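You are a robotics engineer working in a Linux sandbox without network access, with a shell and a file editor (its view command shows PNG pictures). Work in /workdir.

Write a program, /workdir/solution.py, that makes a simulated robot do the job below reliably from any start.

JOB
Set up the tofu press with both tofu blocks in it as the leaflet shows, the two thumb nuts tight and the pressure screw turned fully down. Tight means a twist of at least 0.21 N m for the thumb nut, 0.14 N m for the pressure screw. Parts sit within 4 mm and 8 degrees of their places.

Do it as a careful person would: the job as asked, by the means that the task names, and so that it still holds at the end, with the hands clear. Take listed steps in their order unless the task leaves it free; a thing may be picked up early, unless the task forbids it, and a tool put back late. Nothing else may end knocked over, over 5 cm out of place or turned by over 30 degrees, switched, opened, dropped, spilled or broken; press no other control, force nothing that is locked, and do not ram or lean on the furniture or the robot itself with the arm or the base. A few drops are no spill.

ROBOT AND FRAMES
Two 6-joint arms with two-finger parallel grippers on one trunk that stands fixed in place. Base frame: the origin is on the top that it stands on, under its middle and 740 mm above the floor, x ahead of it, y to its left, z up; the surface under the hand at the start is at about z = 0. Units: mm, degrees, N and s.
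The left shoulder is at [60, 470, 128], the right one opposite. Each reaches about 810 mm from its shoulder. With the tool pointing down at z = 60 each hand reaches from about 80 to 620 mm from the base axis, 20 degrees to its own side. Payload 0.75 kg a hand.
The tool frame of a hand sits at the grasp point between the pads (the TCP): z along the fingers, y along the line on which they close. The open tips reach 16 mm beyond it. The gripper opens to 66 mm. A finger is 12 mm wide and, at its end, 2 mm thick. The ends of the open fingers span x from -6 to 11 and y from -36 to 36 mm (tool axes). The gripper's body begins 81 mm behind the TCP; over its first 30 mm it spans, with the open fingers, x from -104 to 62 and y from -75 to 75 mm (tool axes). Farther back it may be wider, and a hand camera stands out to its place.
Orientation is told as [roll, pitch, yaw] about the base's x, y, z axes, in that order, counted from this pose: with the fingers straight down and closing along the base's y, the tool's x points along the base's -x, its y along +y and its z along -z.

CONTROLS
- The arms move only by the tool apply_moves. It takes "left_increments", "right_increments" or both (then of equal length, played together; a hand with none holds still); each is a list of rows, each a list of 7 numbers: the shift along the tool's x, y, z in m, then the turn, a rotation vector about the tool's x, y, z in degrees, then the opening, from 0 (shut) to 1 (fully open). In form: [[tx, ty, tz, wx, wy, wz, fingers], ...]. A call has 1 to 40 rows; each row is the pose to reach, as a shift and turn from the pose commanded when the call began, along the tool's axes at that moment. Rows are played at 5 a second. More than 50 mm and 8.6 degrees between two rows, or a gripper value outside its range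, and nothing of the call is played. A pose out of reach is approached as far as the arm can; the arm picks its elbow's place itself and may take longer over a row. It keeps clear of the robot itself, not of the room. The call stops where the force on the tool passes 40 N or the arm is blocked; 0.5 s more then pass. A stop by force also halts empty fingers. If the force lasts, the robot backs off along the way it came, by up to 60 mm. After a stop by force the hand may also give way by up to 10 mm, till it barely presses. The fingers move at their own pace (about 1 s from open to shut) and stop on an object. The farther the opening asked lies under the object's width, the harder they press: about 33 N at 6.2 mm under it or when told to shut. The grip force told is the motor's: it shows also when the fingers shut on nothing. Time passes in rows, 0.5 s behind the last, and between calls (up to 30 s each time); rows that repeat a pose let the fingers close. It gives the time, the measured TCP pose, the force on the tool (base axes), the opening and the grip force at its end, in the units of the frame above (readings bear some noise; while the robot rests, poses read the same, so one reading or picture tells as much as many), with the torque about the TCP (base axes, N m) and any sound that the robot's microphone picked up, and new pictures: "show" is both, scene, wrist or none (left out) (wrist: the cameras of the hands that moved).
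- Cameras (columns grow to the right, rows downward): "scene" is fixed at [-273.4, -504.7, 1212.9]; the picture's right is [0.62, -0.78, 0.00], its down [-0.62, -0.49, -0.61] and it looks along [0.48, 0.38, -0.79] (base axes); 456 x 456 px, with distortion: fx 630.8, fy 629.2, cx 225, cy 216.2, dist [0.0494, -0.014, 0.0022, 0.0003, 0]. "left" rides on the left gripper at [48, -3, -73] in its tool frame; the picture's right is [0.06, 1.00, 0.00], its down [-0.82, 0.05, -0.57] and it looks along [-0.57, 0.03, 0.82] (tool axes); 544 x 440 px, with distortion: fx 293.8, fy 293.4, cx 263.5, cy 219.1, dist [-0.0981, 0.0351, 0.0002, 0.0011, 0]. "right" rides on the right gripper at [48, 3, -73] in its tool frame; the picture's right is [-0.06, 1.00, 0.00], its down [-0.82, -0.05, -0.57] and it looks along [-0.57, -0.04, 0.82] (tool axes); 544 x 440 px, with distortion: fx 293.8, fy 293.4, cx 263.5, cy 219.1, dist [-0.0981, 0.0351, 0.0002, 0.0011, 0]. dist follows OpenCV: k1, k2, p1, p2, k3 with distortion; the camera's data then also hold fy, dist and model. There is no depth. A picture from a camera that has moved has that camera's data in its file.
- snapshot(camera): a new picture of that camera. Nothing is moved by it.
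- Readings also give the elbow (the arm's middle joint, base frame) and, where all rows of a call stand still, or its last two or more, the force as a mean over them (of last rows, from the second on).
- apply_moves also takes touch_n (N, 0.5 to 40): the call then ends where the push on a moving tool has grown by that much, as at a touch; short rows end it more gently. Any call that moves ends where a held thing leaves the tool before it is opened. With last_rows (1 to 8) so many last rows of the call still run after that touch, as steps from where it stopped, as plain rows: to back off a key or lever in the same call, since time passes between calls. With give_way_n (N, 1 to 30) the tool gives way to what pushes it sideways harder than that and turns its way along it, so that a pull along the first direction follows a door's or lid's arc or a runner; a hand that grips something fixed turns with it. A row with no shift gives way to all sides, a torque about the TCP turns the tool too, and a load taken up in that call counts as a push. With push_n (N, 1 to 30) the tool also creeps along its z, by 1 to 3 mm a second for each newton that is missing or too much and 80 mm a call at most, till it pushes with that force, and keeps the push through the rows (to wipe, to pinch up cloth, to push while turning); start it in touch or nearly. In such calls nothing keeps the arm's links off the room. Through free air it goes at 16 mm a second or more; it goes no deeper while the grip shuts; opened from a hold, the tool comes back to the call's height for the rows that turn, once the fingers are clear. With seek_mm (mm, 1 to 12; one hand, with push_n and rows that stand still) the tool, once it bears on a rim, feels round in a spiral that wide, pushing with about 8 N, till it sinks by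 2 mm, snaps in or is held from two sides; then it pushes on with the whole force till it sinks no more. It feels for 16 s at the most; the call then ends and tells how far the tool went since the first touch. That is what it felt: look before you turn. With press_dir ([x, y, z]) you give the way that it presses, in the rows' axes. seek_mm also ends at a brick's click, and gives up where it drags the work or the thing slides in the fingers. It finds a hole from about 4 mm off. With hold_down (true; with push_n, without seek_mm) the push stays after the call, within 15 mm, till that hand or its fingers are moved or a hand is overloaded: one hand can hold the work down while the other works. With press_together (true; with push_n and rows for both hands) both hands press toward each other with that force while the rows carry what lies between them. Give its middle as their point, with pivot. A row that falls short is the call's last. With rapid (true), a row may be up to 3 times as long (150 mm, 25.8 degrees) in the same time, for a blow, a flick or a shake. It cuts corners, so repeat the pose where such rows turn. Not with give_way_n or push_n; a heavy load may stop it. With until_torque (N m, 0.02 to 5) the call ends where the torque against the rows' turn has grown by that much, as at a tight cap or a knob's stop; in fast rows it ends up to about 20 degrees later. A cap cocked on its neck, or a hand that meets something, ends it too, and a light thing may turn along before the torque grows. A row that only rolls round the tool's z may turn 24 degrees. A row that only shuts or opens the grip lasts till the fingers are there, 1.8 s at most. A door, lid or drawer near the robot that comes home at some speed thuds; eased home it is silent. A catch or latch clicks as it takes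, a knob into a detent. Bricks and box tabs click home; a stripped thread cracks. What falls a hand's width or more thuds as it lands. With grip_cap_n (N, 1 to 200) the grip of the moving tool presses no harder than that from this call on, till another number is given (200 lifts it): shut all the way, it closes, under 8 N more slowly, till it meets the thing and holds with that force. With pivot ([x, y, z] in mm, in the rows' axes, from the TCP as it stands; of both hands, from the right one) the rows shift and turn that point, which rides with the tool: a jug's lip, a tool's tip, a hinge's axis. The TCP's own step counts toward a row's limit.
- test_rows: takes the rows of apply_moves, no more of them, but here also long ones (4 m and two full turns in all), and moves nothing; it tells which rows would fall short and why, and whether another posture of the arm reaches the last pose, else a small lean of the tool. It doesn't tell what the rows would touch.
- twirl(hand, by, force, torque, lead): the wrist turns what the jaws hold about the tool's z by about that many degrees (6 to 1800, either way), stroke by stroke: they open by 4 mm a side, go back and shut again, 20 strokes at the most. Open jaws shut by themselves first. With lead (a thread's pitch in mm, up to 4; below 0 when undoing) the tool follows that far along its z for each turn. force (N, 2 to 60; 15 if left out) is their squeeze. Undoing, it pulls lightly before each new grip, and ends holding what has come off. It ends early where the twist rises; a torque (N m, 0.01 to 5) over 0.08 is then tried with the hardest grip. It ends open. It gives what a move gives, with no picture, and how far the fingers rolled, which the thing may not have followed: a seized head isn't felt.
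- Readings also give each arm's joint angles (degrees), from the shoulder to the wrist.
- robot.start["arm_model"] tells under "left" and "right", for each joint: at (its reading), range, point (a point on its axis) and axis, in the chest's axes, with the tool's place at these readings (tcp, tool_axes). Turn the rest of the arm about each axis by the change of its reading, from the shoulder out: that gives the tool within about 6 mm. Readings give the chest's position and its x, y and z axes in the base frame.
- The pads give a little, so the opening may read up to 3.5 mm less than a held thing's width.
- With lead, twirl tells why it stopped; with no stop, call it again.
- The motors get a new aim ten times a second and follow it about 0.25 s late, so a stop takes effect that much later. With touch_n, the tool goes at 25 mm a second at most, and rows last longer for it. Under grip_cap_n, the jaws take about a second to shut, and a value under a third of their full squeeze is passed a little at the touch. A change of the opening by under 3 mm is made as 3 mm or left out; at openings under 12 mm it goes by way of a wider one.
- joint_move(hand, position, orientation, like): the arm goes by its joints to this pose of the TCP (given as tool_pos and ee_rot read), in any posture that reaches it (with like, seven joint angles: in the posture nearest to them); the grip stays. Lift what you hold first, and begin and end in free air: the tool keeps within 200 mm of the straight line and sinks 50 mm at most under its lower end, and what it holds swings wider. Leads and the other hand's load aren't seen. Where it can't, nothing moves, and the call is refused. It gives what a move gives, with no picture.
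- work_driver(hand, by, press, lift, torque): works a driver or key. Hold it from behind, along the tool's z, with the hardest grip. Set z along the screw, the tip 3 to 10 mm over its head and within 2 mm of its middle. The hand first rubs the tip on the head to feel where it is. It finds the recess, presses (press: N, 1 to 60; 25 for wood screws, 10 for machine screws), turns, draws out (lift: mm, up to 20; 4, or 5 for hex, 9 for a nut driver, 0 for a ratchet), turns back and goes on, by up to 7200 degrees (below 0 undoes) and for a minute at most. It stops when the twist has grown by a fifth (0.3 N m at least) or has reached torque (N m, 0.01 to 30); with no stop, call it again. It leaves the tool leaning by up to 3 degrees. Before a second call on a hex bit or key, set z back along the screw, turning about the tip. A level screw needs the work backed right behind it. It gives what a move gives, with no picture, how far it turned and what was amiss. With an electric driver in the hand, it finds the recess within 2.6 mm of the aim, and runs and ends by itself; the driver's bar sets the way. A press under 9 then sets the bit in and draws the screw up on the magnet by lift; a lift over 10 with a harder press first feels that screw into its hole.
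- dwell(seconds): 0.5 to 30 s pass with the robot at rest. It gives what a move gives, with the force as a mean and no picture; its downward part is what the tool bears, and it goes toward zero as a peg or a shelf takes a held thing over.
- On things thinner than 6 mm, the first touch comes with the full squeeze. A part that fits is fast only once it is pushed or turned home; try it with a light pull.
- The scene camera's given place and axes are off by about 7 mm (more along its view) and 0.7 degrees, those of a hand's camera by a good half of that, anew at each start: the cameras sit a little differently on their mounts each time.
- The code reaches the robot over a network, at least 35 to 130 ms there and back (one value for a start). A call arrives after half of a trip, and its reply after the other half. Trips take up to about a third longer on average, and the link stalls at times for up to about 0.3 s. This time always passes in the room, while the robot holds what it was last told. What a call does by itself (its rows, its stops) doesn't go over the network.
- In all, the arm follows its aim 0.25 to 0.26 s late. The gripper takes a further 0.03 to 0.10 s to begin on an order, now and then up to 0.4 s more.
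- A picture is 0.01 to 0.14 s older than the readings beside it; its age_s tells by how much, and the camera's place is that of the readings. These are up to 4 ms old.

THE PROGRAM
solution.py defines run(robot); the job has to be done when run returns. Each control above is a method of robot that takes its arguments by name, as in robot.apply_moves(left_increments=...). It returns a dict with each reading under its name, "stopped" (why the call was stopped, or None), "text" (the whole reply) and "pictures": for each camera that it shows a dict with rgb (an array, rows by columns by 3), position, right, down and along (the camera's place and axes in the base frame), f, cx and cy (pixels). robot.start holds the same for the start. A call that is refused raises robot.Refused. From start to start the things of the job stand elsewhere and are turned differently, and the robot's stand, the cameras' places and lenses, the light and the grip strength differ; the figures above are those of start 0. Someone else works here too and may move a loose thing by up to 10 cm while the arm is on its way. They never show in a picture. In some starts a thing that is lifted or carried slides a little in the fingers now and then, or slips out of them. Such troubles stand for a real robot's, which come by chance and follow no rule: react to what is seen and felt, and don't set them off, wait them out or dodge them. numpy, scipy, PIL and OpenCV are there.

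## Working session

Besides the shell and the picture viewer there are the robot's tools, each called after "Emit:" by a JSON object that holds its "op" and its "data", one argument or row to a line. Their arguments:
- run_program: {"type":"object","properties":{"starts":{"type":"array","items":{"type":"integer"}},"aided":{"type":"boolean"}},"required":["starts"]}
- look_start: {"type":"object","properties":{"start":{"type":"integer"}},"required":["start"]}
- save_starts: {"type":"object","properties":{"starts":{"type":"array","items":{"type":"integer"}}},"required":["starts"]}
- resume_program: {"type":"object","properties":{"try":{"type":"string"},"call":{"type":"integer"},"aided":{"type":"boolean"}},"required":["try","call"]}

Start 0 reads:
t: 0.0
left_tool_pos: [366.8, 199.6, 219.8]
left_ee_rot: [0.8, 0.9, -0.2]
left_ft_force: [1.2, -0.9, 0.1]
left_moment: [0.05, -0.05, -0.01]
left_opening: 66.1
left_grasp_force: 0.2
left_joint angles: [41.4, 10.5, 0.0, 78.1, 0.0, 92.7, 41.1]
left_elbow: [145.1, 395.0, 412.1]
right_tool_pos: [317.1, -153.7, 257.5]
right_ee_rot: [-0.8, 0.6, 0.4]
right_ft_force: [0.0, 0.5, -0.6]
right_moment: [0.01, 0.01, -0.04]
right_opening: 66.1
right_grasp_force: 0.0
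right_joint angles: [50.9, 10.8, 0.0, 70.4, 0.0, 99.9, 50.5]
right_elbow: [133.1, -381.1, 412.1]
chest position: [-0.0, 0.0, 128.0]
chest axes: [[1.0, 0.0004, 0.0], [-0.0004, 1.0, 0.0], [0.0, 0.0, 1.0]]
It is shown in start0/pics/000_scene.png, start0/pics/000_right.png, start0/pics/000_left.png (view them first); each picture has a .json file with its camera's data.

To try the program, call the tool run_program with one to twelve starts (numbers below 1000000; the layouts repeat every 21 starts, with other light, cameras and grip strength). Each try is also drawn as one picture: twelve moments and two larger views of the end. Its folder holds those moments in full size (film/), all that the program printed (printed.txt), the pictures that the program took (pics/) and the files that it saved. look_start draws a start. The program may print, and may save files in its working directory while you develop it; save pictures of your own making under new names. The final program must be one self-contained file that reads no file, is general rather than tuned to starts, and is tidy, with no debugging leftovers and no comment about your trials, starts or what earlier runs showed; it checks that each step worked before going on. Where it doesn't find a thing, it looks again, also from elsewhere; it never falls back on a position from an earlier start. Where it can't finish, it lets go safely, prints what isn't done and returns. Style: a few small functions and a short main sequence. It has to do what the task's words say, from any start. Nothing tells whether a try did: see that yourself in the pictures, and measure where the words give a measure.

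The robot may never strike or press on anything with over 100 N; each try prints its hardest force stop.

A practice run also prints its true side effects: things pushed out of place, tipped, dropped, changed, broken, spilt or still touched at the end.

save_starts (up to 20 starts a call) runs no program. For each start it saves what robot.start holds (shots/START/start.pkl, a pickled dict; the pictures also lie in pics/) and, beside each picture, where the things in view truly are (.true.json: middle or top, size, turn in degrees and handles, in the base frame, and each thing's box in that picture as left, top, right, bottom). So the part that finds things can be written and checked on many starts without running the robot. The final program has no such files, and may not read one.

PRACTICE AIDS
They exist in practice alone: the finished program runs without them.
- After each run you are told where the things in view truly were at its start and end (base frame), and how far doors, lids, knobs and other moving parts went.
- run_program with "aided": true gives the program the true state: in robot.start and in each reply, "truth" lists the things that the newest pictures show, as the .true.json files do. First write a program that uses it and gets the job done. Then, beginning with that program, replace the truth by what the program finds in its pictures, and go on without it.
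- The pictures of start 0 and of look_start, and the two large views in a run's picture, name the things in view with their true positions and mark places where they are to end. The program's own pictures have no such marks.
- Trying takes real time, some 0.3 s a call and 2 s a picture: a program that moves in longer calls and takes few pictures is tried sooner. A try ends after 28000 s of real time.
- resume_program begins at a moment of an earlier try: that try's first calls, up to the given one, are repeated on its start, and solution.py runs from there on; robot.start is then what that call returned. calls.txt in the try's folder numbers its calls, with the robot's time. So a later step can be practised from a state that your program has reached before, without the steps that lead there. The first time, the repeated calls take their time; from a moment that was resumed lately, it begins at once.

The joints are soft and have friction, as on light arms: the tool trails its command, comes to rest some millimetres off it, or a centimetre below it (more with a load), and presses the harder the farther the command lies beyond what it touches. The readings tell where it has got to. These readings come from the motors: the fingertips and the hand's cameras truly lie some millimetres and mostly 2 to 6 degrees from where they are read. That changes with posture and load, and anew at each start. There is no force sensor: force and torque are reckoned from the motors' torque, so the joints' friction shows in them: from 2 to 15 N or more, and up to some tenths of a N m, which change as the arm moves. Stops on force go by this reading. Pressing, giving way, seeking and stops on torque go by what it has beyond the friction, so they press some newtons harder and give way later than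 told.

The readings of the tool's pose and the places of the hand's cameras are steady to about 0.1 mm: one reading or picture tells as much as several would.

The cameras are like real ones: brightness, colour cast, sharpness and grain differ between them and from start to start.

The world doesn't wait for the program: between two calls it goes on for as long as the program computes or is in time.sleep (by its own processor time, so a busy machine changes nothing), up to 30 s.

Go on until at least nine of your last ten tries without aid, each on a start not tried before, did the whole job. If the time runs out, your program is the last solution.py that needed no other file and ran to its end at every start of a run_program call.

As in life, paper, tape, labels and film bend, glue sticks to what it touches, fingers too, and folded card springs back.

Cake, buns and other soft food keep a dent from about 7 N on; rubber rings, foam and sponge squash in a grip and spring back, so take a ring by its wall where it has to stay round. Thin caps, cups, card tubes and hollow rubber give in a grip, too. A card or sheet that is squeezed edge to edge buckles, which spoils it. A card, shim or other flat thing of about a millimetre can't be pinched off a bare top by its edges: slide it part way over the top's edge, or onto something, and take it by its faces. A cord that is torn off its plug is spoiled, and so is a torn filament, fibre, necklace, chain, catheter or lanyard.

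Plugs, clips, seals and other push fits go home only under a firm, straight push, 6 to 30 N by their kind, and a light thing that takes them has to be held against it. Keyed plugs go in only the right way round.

```bash
cd /workdir; ls -laR . | head -50; cat start0/pics/*.json; nproc; python3 -c "import cv2, numpy, scipy; print(cv2.__version__, numpy.__version__, scipy.__version__)"
```

```text
.:
total 16
drwxr-xr-x  4 agent agent 4096 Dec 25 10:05 .
drwxr-xr-x 22 root  root  4096 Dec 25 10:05 ..
drwxr-xr-x  2 agent agent 4096 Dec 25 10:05 pics
drwxr-xr-x  3 agent agent 4096 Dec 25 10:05 start0

./pics:
total 8
drwxr-xr-x 2 agent agent 4096 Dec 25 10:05 .
drwxr-xr-x 4 agent agent 4096 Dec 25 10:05 ..

./start0:
total 12
drwxr-xr-x 3 agent agent 4096 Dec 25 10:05 .
drwxr-xr-x 4 agent agent 4096 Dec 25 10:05 ..
drwxr-xr-x 2 agent agent 4096 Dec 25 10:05 pics

./start0/pics:
total 980
drwxr-xr-x 2 agent agent   4096 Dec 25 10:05 .
drwxr-xr-x 3 agent agent   4096 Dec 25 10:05 ..
-rw-r--r-- 1 agent agent    272 Jan  1  1970 000_left.json
-rw-r--r-- 1 agent agent 326916 Jan  1  1970 000_left.png
-rw-r--r-- 1 agent agent    276 Jan  1  1970 000_right.json
-rw-r--r-- 1 agent agent 348135 Jan  1  1970 000_right.png
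-rw-r--r-- 1 agent agent    272 Jan  1  1970 000_scene.json
-rw-r--r-- 1 agent agent 303604 Jan  1  1970 000_scene.png
{"position": [320.5, 195.7, 293.8], "right": [-0.0561, 0.9983, 0.016], "down": [0.8266, 0.0374, 0.5617], "along": [0.5601, 0.0447, -0.8272], "f": 293.8, "cx": 263.5, "cy": 219.1, "fy": 293.4, "dist": [-0.0981, 0.0351, 0.0002, 0.0011, 0], "model": "radial", "age_s": 0.104}{"position": [270.3, -150.0, 330.8], "right": [0.0539, 0.9984, -0.0154], "down": [0.8238, -0.0357, 0.5657], "along": [0.5643, -0.0431, -0.8245], "f": 293.8, "cx": 263.5, "cy": 219.1, "fy": 293.4, "dist": [-0.0981, 0.0351, 0.0002, 0.0011, 0], "model": "radial", "age_s": 0.128}{"position": [-273.4, -504.7, 1212.9], "right": [0.6214, -0.7835, 0.0], "down": [-0.6189, -0.4909, -0.6131], "along": [0.4804, 0.381, -0.79], "f": 630.8, "cx": 225.0, "cy": 216.2, "fy": 629.2, "dist": [0.0494, -0.014, 0.0022, 0.0003, 0], "model": "radial", "age_s": 0.107}2
4.12.0 2.3.5 1.16.1
```

View /workdir/start0/pics/000_scene.png

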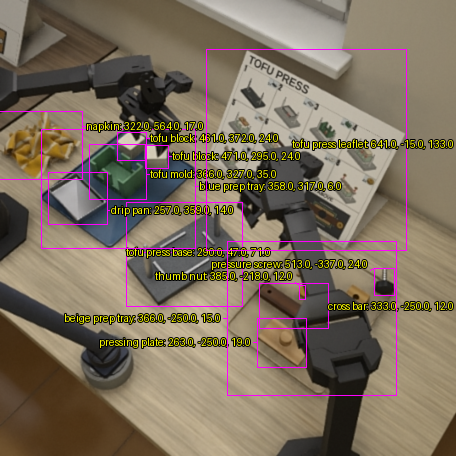

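View /workdir/start0/pics/000_right.png

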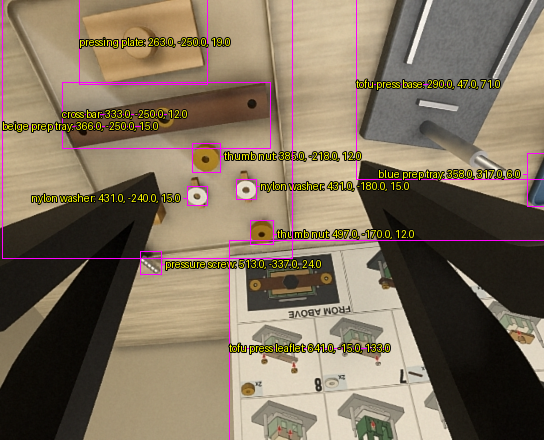

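View /workdir/start0/pics/000_left.png

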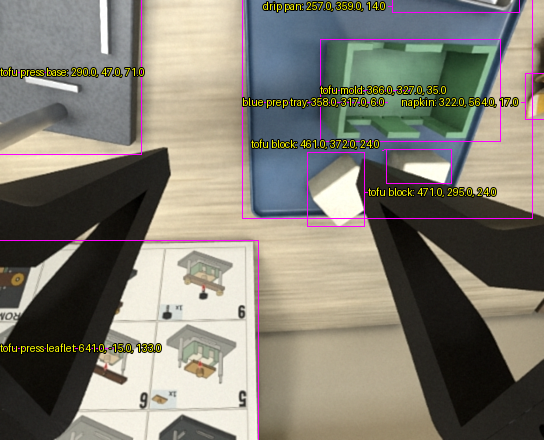

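Emit:
{"op": "save_starts", "data": {
  "starts": [0,1,2,3,4,5,6,7,8,9,10,11,12,13,14,15,16,17,18,19]
}}

```text
shots/0: start.pkl, pics/000_scene.true.json, pics/000_right.true.json, pics/000_left.true.json
shots/1: start.pkl, pics/000_scene.true.json, pics/000_right.true.json, pics/000_left.true.json
shots/2: start.pkl, pics/000_scene.true.json, pics/000_right.true.json, pics/000_left.true.json
shots/3: start.pkl, pics/000_scene.true.json, pics/000_right.true.json, pics/000_left.true.json
shots/4: start.pkl, pics/000_scene.true.json, pics/000_right.true.json, pics/000_left.true.json
shots/5: start.pkl, pics/000_scene.true.json, pics/000_right.true.json, pics/000_left.true.json
shots/6: start.pkl, pics/000_scene.true.json, pics/000_right.true.json, pics/000_left.true.json
shots/7: start.pkl, pics/000_scene.true.json, pics/000_right.true.json, pics/000_left.true.json
shots/8: start.pkl, pics/000_scene.true.json, pics/000_right.true.json, pics/000_left.true.json
shots/9: start.pkl, pics/000_scene.true.json, pics/000_right.true.json, pics/000_left.true.json
shots/10: start.pkl, pics/000_scene.true.json, pics/000_right.true.json, pics/000_left.true.json
shots/11: start.pkl, pics/000_scene.true.json, pics/000_right.true.json, pics/000_left.true.json
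shots/12: start.pkl, pics/000_scene.true.json, pics/000_right.true.json, pics/000_left.true.json
shots/13: start.pkl, pics/000_scene.true.json, pics/000_right.true.json, pics/000_left.true.json
shots/14: start.pkl, pics/000_scene.true.json, pics/000_right.true.json, pics/000_left.true.json
shots/15: start.pkl, pics/000_scene.true.json, pics/000_right.true.json, pics/000_left.true.json
shots/16: start.pkl, pics/000_scene.true.json, pics/000_right.true.json, pics/000_left.true.json
shots/17: start.pkl, pics/000_scene.true.json, pics/000_right.true.json, pics/000_left.true.json
shots/18: start.pkl, pics/000_scene.true.json, pics/000_right.true.json, pics/000_left.true.json
shots/19: start.pkl, pics/000_scene.true.json, pics/000_right.true.json, pics/000_left.true.json
```

Emit:
{"op": "look_start", "data": {
  "start": 1
}}

```text
t: 0.0
left_tool_pos: [325.8, 137.0, 219.1]
left_ee_rot: [1.0, 0.8, -0.1]
left_ft_force: [0.3, 0.3, 0.8]
left_moment: [-0.01, 0.0, -0.04]
left_opening: 66.0
left_grasp_force: 0.0
left_joint angles: [51.4, 14.2, 0.0, 73.1, 0.1, 94.1, 51.2]
left_elbow: [142.2, 367.9, 404.0]
right_tool_pos: [319.8, -147.5, 219.7]
right_ee_rot: [-0.9, 0.8, 0.4]
right_ft_force: [-0.2, -0.4, -0.3]
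right_moment: [-0.04, 0.01, -0.02]
right_opening: 66.0
right_grasp_force: 0.0
right_joint angles: [51.1, 11.6, 0.0, 76.6, 0.1, 93.0, 50.7]
right_elbow: [134.9, -378.2, 410.1]
chest position: [0.3, 0.0, 128.1]
chest axes: [[1.0, 0.0004, 0.0], [-0.0004, 1.0, 0.0], [0.0, 0.0, 1.0]]
pictures: runs/002_start1/pics/000_scene.png, runs/002_start1/pics/000_right.png, runs/002_start1/pics/000_left.png
```

```bash
cd /workdir; ls -R shots/0 runs; cat shots/0/pics/000_scene.true.json; echo; cat shots/0/pics/000_right.true.json; echo; python3 -c "
import pickle
s=pickle.load(open('shots/0/start.pkl','rb'))
for k,v in s.items():
    if k=='pictures':
        for c,p in v.items():
            print(c,{a:(b if a!='rgb' else b.shape) for a,b in p.items()})
    else: print(k,repr(v))
"
```

```text
runs:
002_start1

runs/002_start1:
pics

runs/002_start1/pics:
000_left.json
000_left.png
000_right.json
000_right.png
000_scene.json
000_scene.png

shots/0:
pics
start.pkl

shots/0/pics:
000_left.json
000_left.png
000_left.true.json
000_right.json
000_right.png
000_right.true.json
000_scene.json
000_scene.png
000_scene.true.json
{"time_s": 0.0, "things": [{"name": "tofu press base", "centre": [290.0, 47.0, 71.0], "size": [230.0, 130.0, 141.0], "yaw": -14.0, "tilt": 0, "foot_top_z": [0.0, 141.0], "box": [126, 202, 242, 306]}, {"name": "drip pan", "centre": [257.0, 359.0, 14.0], "size": [127.0, 83.0, 20.0], "yaw": 81.0, "tilt": 0, "foot_top_z": [4.0, 24.0], "box": [48, 172, 107, 224]}, {"name": "tofu mold", "centre": [366.0, 327.0, 35.0], "size": [114.0, 70.0, 62.0], "yaw": -90.0, "tilt": 0, "foot_top_z": [4.0, 66.0], "box": [89, 144, 146, 199]}, {"name": "tofu block", "centre": [461.0, 372.0, 24.0], "size": [49.0, 55.0, 40.0], "yaw": -90.0, "tilt": 0, "foot_top_z": [4.0, 44.0], "box": [117, 132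, 146, 160]}, {"name": "tofu block", "centre": [471.0, 295.0, 24.0], "size": [49.0, 55.0, 40.0], "yaw": -139.0, "tilt": 0, "foot_top_z": [4.0, 44.0], "box": [145, 145, 168, 168]}, {"name": "pressing plate", "centre": [263.0, -250.0, 19.0], "size": [102.0, 58.0, 30.0], "yaw": -90.0, "tilt": 0, "foot_top_z": [4.0, 34.0], "box": [257, 318, 306, 367]}, {"name": "cross bar", "centre": [333.0, -250.0, 12.0], "size": [216.0, 32.0, 16.0], "yaw": -90.0, "tilt": 0, "foot_top_z": [4.0, 20.0], "box": [259, 283, 328, 328]}, {"name": "nylon washer", "centre": [431.0, -180.0, 15.0], "size": [24.0, 24.0, 4.0], "yaw": -90.0, "tilt": 0, "foot_top_z": [13.0, 17.0]}, {"name": "nylon washer", "centre": [431.0, -240.0, 15.0], "size": [24.0, 24.0, 4.0], "yaw": -90.0, "tilt": 0, "foot_top_z": [13.0, 17.0]}, {"name": "thumb nut", "centre": [497.0, -170.0, 12.0], "size": [30.0, 30.0, 16.0], "yaw": 57.0, "tilt": 0, "foot_top_z": [4.0, 20.0]}, {"name": "thumb nut", "centre": [385.0, -218.0, 12.0], "size": [30.0, 30.0, 16.0], "yaw": 11.0, "tilt": 0, "foot_top_z": [4.0, 20.0], "box": [299, 285, 305, 299]}, {"name": "pressure screw", "centre": [513.0, -337.0, 24.0], "size": [40.0, 40.0, 57.0], "yaw": 29.0, "tilt": 90, "foot_top_z": [4.0, 44.0], "box": [374, 268, 394, 295]}, {"name": "blue prep tray", "centre": [358.0, 317.0, 6.0], "size": [240.0, 310.0, 12.0], "yaw": -90.0, "tilt": 0, "foot_top_z": [0.0, 12.0], "box": [41, 129, 195, 248]}, {"name": "beige prep tray", "centre": [366.0, -250.0, 15.0], "size": [240.0, 310.0, 30.0], "yaw": -90.0, "tilt": 0, "foot_top_z": [0.0, 30.0], "box": [227, 241, 396, 395]}, {"name": "tofu press leaflet", "centre": [641.0, -15.0, 133.0], "size": [420.0, 193.0, 265.0], "yaw": -91.0, "tilt": 0, "foot_top_z": [0.0, 265.0], "box": [206, 49, 406, 250]}, {"name": "napkin",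 "centre": [322.0, 564.0, 17.0], "corners": [[240.0, 627.0, 13.0], [244.0, 487.0, 1.0], [401.0, 498.0, 1.0], [384.0, 644.0, 1.0]], "top_z": 64.0, "own_corners": [[263.0, 627.0, 1.0], [244.0, 487.0, 1.0], [401.0, 498.0, 1.0], [384.0, 644.0, 1.0]], "lies_open": 0.25, "box": [-1, 111, 82, 179]}]}
{"time_s": 0.0, "things": [{"name": "tofu press base", "centre": [290.0, 47.0, 71.0], "size": [230.0, 130.0, 141.0], "yaw": -14.0, "tilt": 0, "foot_top_z": [0.0, 141.0], "box": [356, -11, 546, 179]}, {"name": "drip pan", "centre": [257.0, 359.0, 14.0], "size": [127.0, 83.0, 20.0], "yaw": 81.0, "tilt": 0, "foot_top_z": [4.0, 24.0]}, {"name": "tofu mold", "centre": [366.0, 327.0, 35.0], "size": [114.0, 70.0, 62.0], "yaw": -90.0, "tilt": 0, "foot_top_z": [4.0, 66.0]}, {"name": "tofu block", "centre": [461.0, 372.0, 24.0], "size": [49.0, 55.0, 40.0], "yaw": -90.0, "tilt": 0, "foot_top_z": [4.0, 44.0]}, {"name": "tofu block", "centre": [471.0, 295.0, 24.0], "size": [49.0, 55.0, 40.0], "yaw": -139.0, "tilt": 0, "foot_top_z": [4.0, 44.0]}, {"name": "pressing plate", "centre": [263.0, -250.0, 19.0], "size": [102.0, 58.0, 30.0], "yaw": -90.0, "tilt": 0, "foot_top_z": [4.0, 34.0], "box": [79, -4, 207, 84]}, {"name": "cross bar", "centre": [333.0, -250.0, 12.0], "size": [216.0, 32.0, 16.0], "yaw": -90.0, "tilt": 0, "foot_top_z": [4.0, 20.0], "box": [62, 82, 270, 148]}, {"name": "nylon washer", "centre": [431.0, -180.0, 15.0], "size": [24.0, 24.0, 4.0], "yaw": -90.0, "tilt": 0, "foot_top_z": [13.0, 17.0], "box": [236, 179, 256, 199]}, {"name": "nylon washer", "centre": [431.0, -240.0, 15.0], "size": [24.0, 24.0, 4.0], "yaw": -90.0, "tilt": 0, "foot_top_z": [13.0, 17.0], "box": [187, 186, 207, 205]}, {"name": "thumb nut", "centre": [497.0, -170.0, 12.0], "size": [30.0, 30.0, 16.0], "yaw": 57.0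, "tilt": 0, "foot_top_z": [4.0, 20.0], "box": [250, 220, 273, 244]}, {"name": "thumb nut", "centre": [385.0, -218.0, 12.0], "size": [30.0, 30.0, 16.0], "yaw": 11.0, "tilt": 0, "foot_top_z": [4.0, 20.0], "box": [192, 143, 220, 172]}, {"name": "pressure screw", "centre": [513.0, -337.0, 24.0], "size": [40.0, 40.0, 57.0], "yaw": 29.0, "tilt": 90, "foot_top_z": [4.0, 44.0], "box": [140, 251, 161, 274]}, {"name": "blue prep tray", "centre": [358.0, 317.0, 6.0], "size": [240.0, 310.0, 12.0], "yaw": -90.0, "tilt": 0, "foot_top_z": [0.0, 12.0], "box": [527, 153, 546, 206]}, {"name": "beige prep tray", "centre": [366.0, -250.0, 15.0], "size": [240.0, 310.0, 30.0], "yaw": -90.0, "tilt": 0, "foot_top_z": [0.0, 30.0], "box": [2, -12, 292, 258]}, {"name": "tofu press leaflet", "centre": [641.0, -15.0, 133.0], "size": [420.0, 193.0, 265.0], "yaw": -91.0, "tilt": 0, "foot_top_z": [0.0, 265.0], "box": [229, 240, 546, 451]}, {"name": "napkin", "centre": [322.0, 564.0, 17.0], "corners": [[240.0, 627.0, 13.0], [244.0, 487.0, 1.0], [401.0, 498.0, 1.0], [384.0, 644.0, 1.0]], "top_z": 64.0, "own_corners": [[263.0, 627.0, 1.0], [244.0, 487.0, 1.0], [401.0, 498.0, 1.0], [384.0, 644.0, 1.0]], "lies_open": 0.25}]}
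stopped None
text 't: 0.0\nleft_tool_pos: [366.8, 199.6, 219.8]\nleft_ee_rot: [0.8, 0.9, -0.2]\nleft_ft_force: [1.2, -0.9, 0.1]\nleft_moment: [0.05, -0.05, -0.01]\nleft_opening: 66.1\nleft_grasp_force: 0.2\nleft_joint angles: [41.4, 10.5, 0.0, 78.1, 0.0, 92.7, 41.1]\nleft_elbow: [145.1, 395.0, 412.1]\nright_tool_pos: [317.1, -153.7, 257.5]\nright_ee_rot: [-0.8, 0.6, 0.4]\nright_ft_force: [0.0, 0.5, -0.6]\nright_moment: [0.01, 0.01, -0.04]\nright_opening: 66.1\nright_grasp_force: 0.0\nright_joint angles: [50.9, 10.8, 0.0, 70.4, 0.0, 99.9, 50.5]\nright_elbow: [133.1, -381.1, 412.1]\nchest position: [-0.0, 0.0, 128.0]\nchest axes: [[1.0, 0.0004, 0.0], [-0.0004, 1.0, 0.0], [0.0, 0.0, 1.0]]'
t 0.0
left_tool_pos [366.8, 199.6, 219.8]
left_ee_rot [0.8, 0.9, -0.2]
left_ft_force [1.2, -0.9, 0.1]
left_moment [0.05, -0.05, -0.01]
left_opening 66.1
left_grasp_force 0.2
left_joint angles [41.4, 10.5, 0.0, 78.1, 0.0, 92.7, 41.1]
left_elbow [145.1, 395.0, 412.1]
right_tool_pos [317.1, -153.7, 257.5]
right_ee_rot [-0.8, 0.6, 0.4]
right_ft_force [0.0, 0.5, -0.6]
right_moment [0.01, 0.01, -0.04]
right_opening 66.1
right_grasp_force 0.0
right_joint angles [50.9, 10.8, 0.0, 70.4, 0.0, 99.9, 50.5]
right_elbow [133.1, -381.1, 412.1]
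chest position [-0.0, 0.0, 128.0]
chest axes [[1.0, 0.0004, 0.0], [-0.0004, 1.0, 0.0], [0.0, 0.0, 1.0]]
scene {'position': array([-273.4, -504.7, 1212.9]), 'right': array([ 0.6214, -0.7835,  0.    ]), 'down': array([-0.6189, -0.4909, -0.6131]), 'along': array([ 0.4804,  0.381 , -0.79  ]), 'f': 630.8, 'cx': 225.0, 'cy': 216.2, 'fy': 629.2, 'dist': array([ 0.0494, -0.014 ,  0.0022,  0.0003,  0.    ]), 'model': 'radial', 'age_s': 0.107, 'rgb': (456, 456, 3)}
right {'position': array([ 270.3, -150. ,  330.8]), 'right': array([ 0.0539,  0.9984, -0.0154]), 'down': array([ 0.8238, -0.0357,  0.5657]), 'along': array([ 0.5643, -0.0431, -0.8245]), 'f': 293.8, 'cx': 263.5, 'cy': 219.1, 'fy': 293.4, 'dist': array([-0.0981,  0.0351,  0.0002,  0.0011,  0.    ]), 'model': 'radial', 'age_s': 0.128, 'rgb': (440, 544, 3)}
left {'position': array([320.5, 195.7, 293.8]), 'right': array([-0.0561,  0.9983,  0.016 ]), 'down': array([0.8266, 0.0374, 0.5617]), 'along': array([ 0.5601,  0.0447, -0.8272]), 'f': 293.8, 'cx': 263.5, 'cy': 219.1, 'fy': 293.4, 'dist': array([-0.0981,  0.0351,  0.0002,  0.0011,  0.    ]), 'model': 'radial', 'age_s': 0.104, 'rgb': (440, 544, 3)}
arm_model {'left': {'at': [41.39, 10.53, 0.0, 78.06, 0.02, 92.69, 41.14], 'range': [[-175.0, 175.0], [-104.0, 70.0], [0.0, 0.0], [2.0, 178.0], [-175.0, 175.0], [-105.0, 126.0], [-175.0, 175.0]], 'point': [[60.0, 470.0, -48.0], [60.0, 470.0, 0.0], [60.0, 470.0, 0.0], [145.1, 395.0, 284.1], [295.1, 262.8, 289.0], [370.1, 196.8, 291.5], [368.3, 198.3, 186.8]], 'axis': [[0.0, 0.0, -1.0], [0.6611, 0.7503, 0.0], [0.0, 0.0, 0.0], [0.6611, 0.7503, 0.0], [-0.75, 0.6609, -0.0246], [0.6611, 0.7503, -0.0004], [0.017, -0.0144, 0.9998]], 'slides': [False, False, False, False, False, False, False], 'tcp': [366.8, 199.6, 91.8], 'tool_axes': [[-0.9999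, 0.0035, 0.0163], [0.0037, 0.9999, 0.0144], [-0.0162, 0.0144, -0.9998]]}, 'right': {'at': [50.88, 10.81, 0.0, 70.42, -0.01, 99.87, 50.5], 'range': [[-175.0, 175.0], [-104.0, 70.0], [0.0, 0.0], [2.0, 178.0], [-175.0, 175.0], [-105.0, 126.0], [-175.0, 175.0]], 'point': [[60.0, -470.0, -48.0], [60.0, -470.0, 0.0], [60.0, -470.0, 0.0], [132.4, -381.0, 283.5], [257.1, -227.6, 314.0], [319.5, -151.0, 329.3], [318.2, -152.5, 224.6]], 'axis': [[0.0, 0.0, 1.0], [-0.7758, 0.631, 0.0], [0.0, 0.0, 0.0], [-0.7758, 0.631, 0.0], [0.6236, 0.7667, 0.1525], [-0.7758, 0.631, -0.0001], [-0.012, -0.0149, -0.9998]], 'slides': [False, False, False, False, False, False, False], 'tcp': [317.2, -153.9, 129.6], 'tool_axes': [[-0.9999, -0.0058, 0.0113], [-0.0059, 0.9999, -0.0148], [-0.0112, -0.0149, -0.9998]]}}
```

View /workdir/runs/002_start1/pics/000_scene.png

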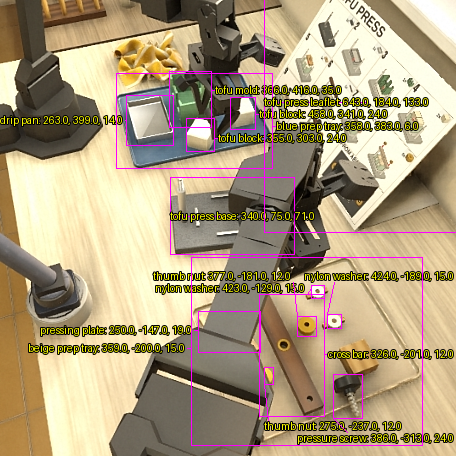

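```bash
cd /workdir; mkdir -p dev; cat > dev/sheet.py <<'E'
import pickle, numpy as np, cv2, json
for g in range(0,20,6):
    ims=[]
    for s in range(g,min(g+6,20)):
        st=pickle.load(open(f'shots/{s}/start.pkl','rb'))
        im=st['pictures']['scene']['rgb'][:,:,::-1].copy()
        print(s,im.shape,st['pictures']['scene']['position'],st['pictures']['scene']['f'], st['pictures']['left']['rgb'].shape, st['pictures']['left']['f'], st['pictures']['right']['f'])
        im=cv2.resize(im,(600,600),interpolation=cv2.INTER_CUBIC)
        cv2.putText(im,str(s),(5,25),0,1,(0,0,255),2)
        ims.append(im)
    while len(ims)<6: ims.append(np.zeros_like(ims[0]))
    cv2.imwrite(f'dev/sheet{g}.png',np.vstack([np.hstack(ims[:3]),np.hstack(ims[3:])]))
for s in range(20):
    t=json.load(open(f'shots/{s}/pics/000_scene.true.json'))['things']
    print(s,' | '.join(f"{x['name'].replace('tofu ','').replace('prep ','')} {int(x['centre'][0])},{int(x['centre'][1])} y{x.get('yaw')}" for x in t))
E
python3 dev/sheet.py
```

```text
0 (456, 456, 3) [-273.4 -504.7 1212.9] 630.8 (440, 544, 3) 293.8 293.8
1 (456, 456, 3) [ 104.2 -502.9  839.6] 526.8 (440, 544, 3) 293.8 293.8
2 (456, 456, 3) [  64.3 -540.6  828.5] 481.6 (440, 544, 3) 293.8 293.8
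3 (456, 456, 3) [ 65.6 841.1 378.2] 514.8 (440, 544, 3) 293.8 293.8
4 (456, 456, 3) [ -159.2 -1130.5   546.8] 634.1 (440, 544, 3) 293.8 293.8
5 (456, 456, 3) [ 132.5 -280.  1016. ] 433.8 (440, 544, 3) 293.8 293.8
6 (456, 456, 3) [137.8 325.7 995.5] 438.4 (440, 544, 3) 293.8 293.8
7 (456, 456, 3) [  17.  -821.5  501.3] 634.1 (440, 544, 3) 293.8 293.8
8 (456, 456, 3) [128.3 496.3 905.8] 508.9 (440, 544, 3) 293.8 293.8
9 (456, 456, 3) [ -496.7 -1024.4  1219. ] 634.1 (440, 544, 3) 293.8 293.8
10 (456, 456, 3) [ 127.1 -906.6  379.8] 634.1 (440, 544, 3) 293.8 293.8
11 (456, 456, 3) [ -77.  -990.1  978.8] 634.1 (440, 544, 3) 293.8 293.8
12 (456, 456, 3) [-367.1 -879.7 1326.8] 634.1 (440, 544, 3) 293.8 293.8
13 (456, 456, 3) [-667.9 1024.1 1080.7] 634.1 (440, 544, 3) 293.8 293.8
14 (456, 456, 3) [-223.9 -815.1  962.9] 634.1 (440, 544, 3) 293.8 293.8
15 (456, 456, 3) [-256.6 -759.2 1060. ] 634.1 (440, 544, 3) 293.8 293.8
16 (456, 456, 3) [-229.6  702.9 1072.3] 607.5 (440, 544, 3) 293.8 293.8
17 (456, 456, 3) [137.9 815.  446.7] 634.1 (440, 544, 3) 293.8 293.8
18 (456, 456, 3) [  56.5 -590.   878.2] 491.5 (440, 544, 3) 293.8 293.8
19 (456, 456, 3) [-148.8  674.8 1098. ] 603.4 (440, 544, 3) 293.8 293.8
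0 press base 290,47 y-14.0 | drip pan 257,359 y81.0 | mold 366,327 y-90.0 | block 461,372 y-90.0 | block 471,295 y-139.0 | pressing plate 263,-250 y-90.0 | cross bar 333,-250 y-90.0 | nylon washer 431,-180 y-90.0 | nylon washer 431,-240 y-90.0 | thumb nut 497,-170 y57.0 | thumb nut 385,-218 y11.0 | pressure screw 513,-337 y29.0 | blue tray 358,317 y-90.0 | beige tray 366,-250 y-90.0 | press leaflet 641,-15 y-91.0 | napkin 322,564 yNone
1 press base 340,75 y-12.0 | drip pan 263,399 y-94.0 | mold 366,416 y-94.0 | block 355,303 y139.0 | block 458,341 y-94.0 | pressing plate 250,-147 y-78.0 | cross bar 326,-201 y-89.0 | nylon washer 423,-129 y-89.0 | nylon washer 424,-189 y-89.0 | thumb nut 377,-181 y116.0 | thumb nut 275,-237 y100.0 | pressure screw 386,-313 y-99.0 | beige tray 359,-200 y-89.0 | blue tray 358,383 y-94.0 | press leaflet 643,184 y-88.0
2 press base 315,-2 y-175.0 | drip pan 248,300 y-82.0 | mold 360,274 y103.0 | block 419,397 y7.0 | block 450,283 y-82.0 | pressing plate 258,-239 y-93.0 | cross bar 328,-243 y-93.0 | nylon washer 429,-178 y-93.0 | nylon washer 426,-237 y-93.0 | thumb nut 417,-348 y-172.0 | thumb nut 479,-240 y-93.0 | pressure screw 472,-305 y-136.0 | beige tray 361,-244 y-93.0 | blue tray 343,303 y-82.0 | press leaflet 650,92 y-90.0
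3 press base 328,19 y115.0 | drip pan 268,310 y89.0 | mold 374,310 y-90.0 | block 469,355 y-90.0 | block 438,216 y-90.0 | pressing plate 257,-286 y-93.0 | cross bar 327,-290 y-93.0 | nylon washer 429,-225 y-93.0 | nylon washer 426,-285 y-93.0 | thumb nut 497,-213 y131.0 | thumb nut 483,-382 y-6.0 | pressure screw 517,-275 y-176.0 | blue tray 366,300 y-90.0 | beige tray 360,-292 y-93.0 | press leaflet 648,-24 y-90.0
4 press base 324,9 y-61.0 | drip pan 221,310 y-90.0 | mold 324,310 y-90.0 | block 419,355 y-90.0 | block 418,226 y-28.0 | pressing plate 213,-300 y-90.0 | cross bar 283,-300 y-90.0 | nylon washer 381,-230 y-90.0 | nylon washer 381,-290 y-90.0 | thumb nut 341,-397 y35.0 | thumb nut 433,-253 y-44.0 | pressure screw 437,-357 y73.0 | beige tray 316,-300 y-90.0 | blue tray 316,300 y-90.0 | press leaflet 587,45 y-90.0
5 press base 340,13 y3.0 | drip pan 271,360 y-90.0 | mold 374,360 y-90.0 | block 476,360 y60.0 | block 478,277 y-178.0 | pressing plate 257,-237 y-94.0 | cross bar 326,-242 y-94.0 | nylon washer 429,-180 y-94.0 | nylon washer 425,-240 y-94.0 | thumb nut 485,-326 y56.0 | thumb nut 478,-244 y-94.0 | pressure screw 264,-133 y29.0 | beige tray 359,-245 y-94.0 | blue tray 366,350 y-90.0 | press leaflet 649,54 y-89.0
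6 press base 330,-4 y-20.0 | drip pan 271,360 y-90.0 | mold 374,360 y-90.0 | block 455,370 y9.0 | block 476,277 y-105.0 | pressing plate 258,-254 y-88.0 | cross bar 328,-251 y-88.0 | nylon washer 422,-177 y-88.0 | nylon washer 425,-237 y-88.0 | thumb nut 475,-175 y-88.0 | thumb nut 469,-254 y92.0 | pressure screw 563,-227 y137.0 | beige tray 361,-250 y-88.0 | blue tray 366,350 y-90.0 | press leaflet 636,62 y-90.0
7 press base 382,43 y-174.0 | drip pan 247,294 y-94.0 | mold 349,287 y-94.0 | block 432,325 y-103.0 | block 441,237 y-94.0 | pressing plate 256,-310 y-91.0 | cross bar 326,-311 y-91.0 | nylon washer 425,-243 y-91.0 | nylon washer 424,-303 y-91.0 | thumb nut 494,-380 y142.0 | thumb nut 280,-209 y-1.0 | pressure screw 379,-248 y-3.0 | blue tray 341,278 y-94.0 | press leaflet 633,134 y-93.0 | beige tray 359,-312 y-91.0
8 press base 341,8 y-36.0 | drip pan 246,295 y-87.0 | mold 349,300 y-87.0 | block 441,349 y-87.0 | block 446,259 y-87.0 | pressing plate 264,-259 y-120.0 | cross bar 357,-308 y85.0 | nylon washer 424,-237 y-96.0 | nylon washer 417,-296 y-96.0 | thumb nut 476,-242 y-96.0 | thumb nut 463,-398 y111.0 | pressure screw 262,-381 y-106.0 | blue tray 341,289 y-87.0 | beige tray 351,-299 y-96.0 | press leaflet 644,-20 y-90.0 | napkin 322,514 yNone
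9 press base 309,-8 y-119.0 | drip pan 245,270 y-89.0 | mold 348,271 y-89.0 | block 442,335 y55.0 | block 401,173 y-88.0 | pressing plate 261,-335 y-88.0 | cross bar 331,-332 y-88.0 | nylon washer 426,-259 y-88.0 | nylon washer 428,-319 y-88.0 | thumb nut 479,-257 y-88.0 | thumb nut 488,-367 y164.0 | pressure screw 268,-249 y-70.0 | beige tray 364,-331 y-88.0 | blue tray 340,261 y-89.0 | press leaflet 642,-2 y-91.0
10 press base 323,48 y174.0 | drip pan 253,296 y-91.0 | mold 356,295 y-91.0 | block 451,339 y-91.0 | block 437,260 y-6.0 | pressing plate 256,-295 y-93.0 | cross bar 326,-298 y-93.0 | nylon washer 427,-233 y-93.0 | nylon washer 424,-293 y-93.0 | thumb nut 476,-289 y-9.0 | thumb nut 378,-309 y117.0 | pressure screw 425,-422 y109.0 | blue tray 348,285 y-91.0 | beige tray 359,-300 y-93.0 | press leaflet 640,23 y-88.0 | napkin 322,514 yNone
11 press base 341,-15 y-40.0 | drip pan 261,309 y-94.0 | mold 364,302 y-94.0 | block 481,349 y179.0 | block 455,250 y-94.0 | pressing plate 263,-300 y-90.0 | cross bar 343,-293 y-88.0 | nylon washer 431,-230 y-90.0 | nylon washer 431,-290 y-90.0 | thumb nut 230,-392 y-138.0 | thumb nut 494,-400 y-51.0 | pressure screw 404,-358 y-124.0 | blue tray 355,292 y-94.0 | beige tray 366,-300 y-90.0 | press leaflet 643,-32 y-89.0
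12 press base 315,93 y-58.0 | drip pan 261,399 y-89.0 | mold 364,401 y-89.0 | block 471,412 y-53.0 | block 395,306 y-87.0 | pressing plate 259,-215 y-89.0 | cross bar 329,-214 y-89.0 | nylon washer 426,-143 y-89.0 | nylon washer 426,-203 y-89.0 | thumb nut 482,-166 y-27.0 | thumb nut 484,-241 y-36.0 | pressure screw 483,-95 y172.0 | beige tray 362,-214 y-89.0 | blue tray 356,391 y-89.0 | press leaflet 641,139 y-90.0
13 press base 251,-7 y46.0 | drip pan 200,284 y-91.0 | mold 303,283 y-91.0 | block 398,326 y-91.0 | block 408,247 y50.0 | pressing plate 213,-300 y-90.0 | cross bar 283,-300 y-90.0 | nylon washer 381,-230 y-90.0 | nylon washer 381,-290 y-90.0 | thumb nut 430,-211 y94.0 | thumb nut 433,-383 y66.0 | pressure screw 113,-168 y159.0 | press leaflet 586,0 y-90.0 | blue tray 295,273 y-91.0 | beige tray 316,-300 y-90.0
14 press base 311,70 y7.0 | drip pan 263,312 y-92.0 | mold 366,309 y-92.0 | block 462,350 y-92.0 | block 466,226 y82.0 | pressing plate 255,-335 y-104.0 | cross bar 325,-300 y-87.0 | nylon washer 419,-225 y-87.0 | nylon washer 422,-284 y-87.0 | thumb nut 375,-302 y105.0 | thumb nut 475,-282 y-87.0 | pressure screw 271,-232 y-49.0 | beige tray 358,-298 y-87.0 | blue tray 357,299 y-92.0 | press leaflet 640,-7 y-91.0
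15 press base 312,59 y-17.0 | drip pan 221,310 y-90.0 | mold 337,274 y89.0 | block 419,355 y-90.0 | block 419,265 y-90.0 | pressing plate 213,-300 y-90.0 | cross bar 283,-300 y-90.0 | nylon washer 381,-230 y-90.0 | nylon washer 381,-290 y-90.0 | thumb nut 445,-211 y-116.0 | thumb nut 442,-383 y92.0 | pressure screw 166,-201 y143.0 | beige tray 316,-300 y-90.0 | blue tray 316,300 y-90.0 | press leaflet 586,0 y-90.0
16 press base 324,73 y-172.0 | drip pan 264,332 y-91.0 | mold 367,330 y-91.0 | block 462,373 y-91.0 | block 461,283 y-91.0 | pressing plate 263,-250 y-90.0 | cross bar 333,-250 y-90.0 | nylon washer 431,-180 y-90.0 | nylon washer 431,-240 y-90.0 | thumb nut 484,-180 y-90.0 | thumb nut 236,-153 y-98.0 | pressure screw 457,-379 y-96.0 | blue tray 358,320 y-91.0 | press leaflet 642,64 y-89.0 | beige tray 366,-250 y-90.0 | napkin 322,564 yNone
17 press base 349,15 y-136.0 | drip pan 252,301 y-88.0 | mold 355,305 y-88.0 | block 452,315 y168.0 | block 446,227 y-28.0 | pressing plate 261,-291 y-92.0 | cross bar 331,-293 y-92.0 | nylon washer 431,-227 y-92.0 | nylon washer 429,-287 y-92.0 | thumb nut 490,-206 y-11.0 | thumb nut 482,-289 y-92.0 | pressure screw 495,-349 y-20.0 | beige tray 364,-294 y-92.0 | blue tray 348,295 y-88.0 | press leaflet 636,0 y-90.0
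18 press base 295,59 y158.0 | drip pan 247,314 y-90.0 | mold 350,314 y-90.0 | block 448,309 y80.0 | block 440,234 y-87.0 | pressing plate 258,-300 y-92.0 | cross bar 328,-303 y-92.0 | nylon washer 428,-237 y-92.0 | nylon washer 426,-296 y-92.0 | thumb nut 379,-206 y-17.0 | thumb nut 495,-395 y-29.0 | pressure screw 473,-316 y-122.0 | blue tray 342,304 y-90.0 | beige tray 361,-304 y-92.0 | press leaflet 642,17 y-89.0 | napkin 322,514 yNone
19 press base 334,-3 y-89.0 | drip pan 249,301 y-91.0 | mold 352,299 y-91.0 | block 466,351 y163.0 | block 446,238 y-88.0 | pressing plate 253,-247 y-82.0 | cross bar 335,-300 y-90.0 | nylon washer 433,-230 y-90.0 | nylon washer 433,-290 y-90.0 | thumb nut 486,-230 y-90.0 | thumb nut 389,-265 y68.0 | pressure screw 283,-367 y89.0 | beige tray 368,-300 y-90.0 | blue tray 344,289 y-91.0 | press leaflet 644,30 y-88.0
```

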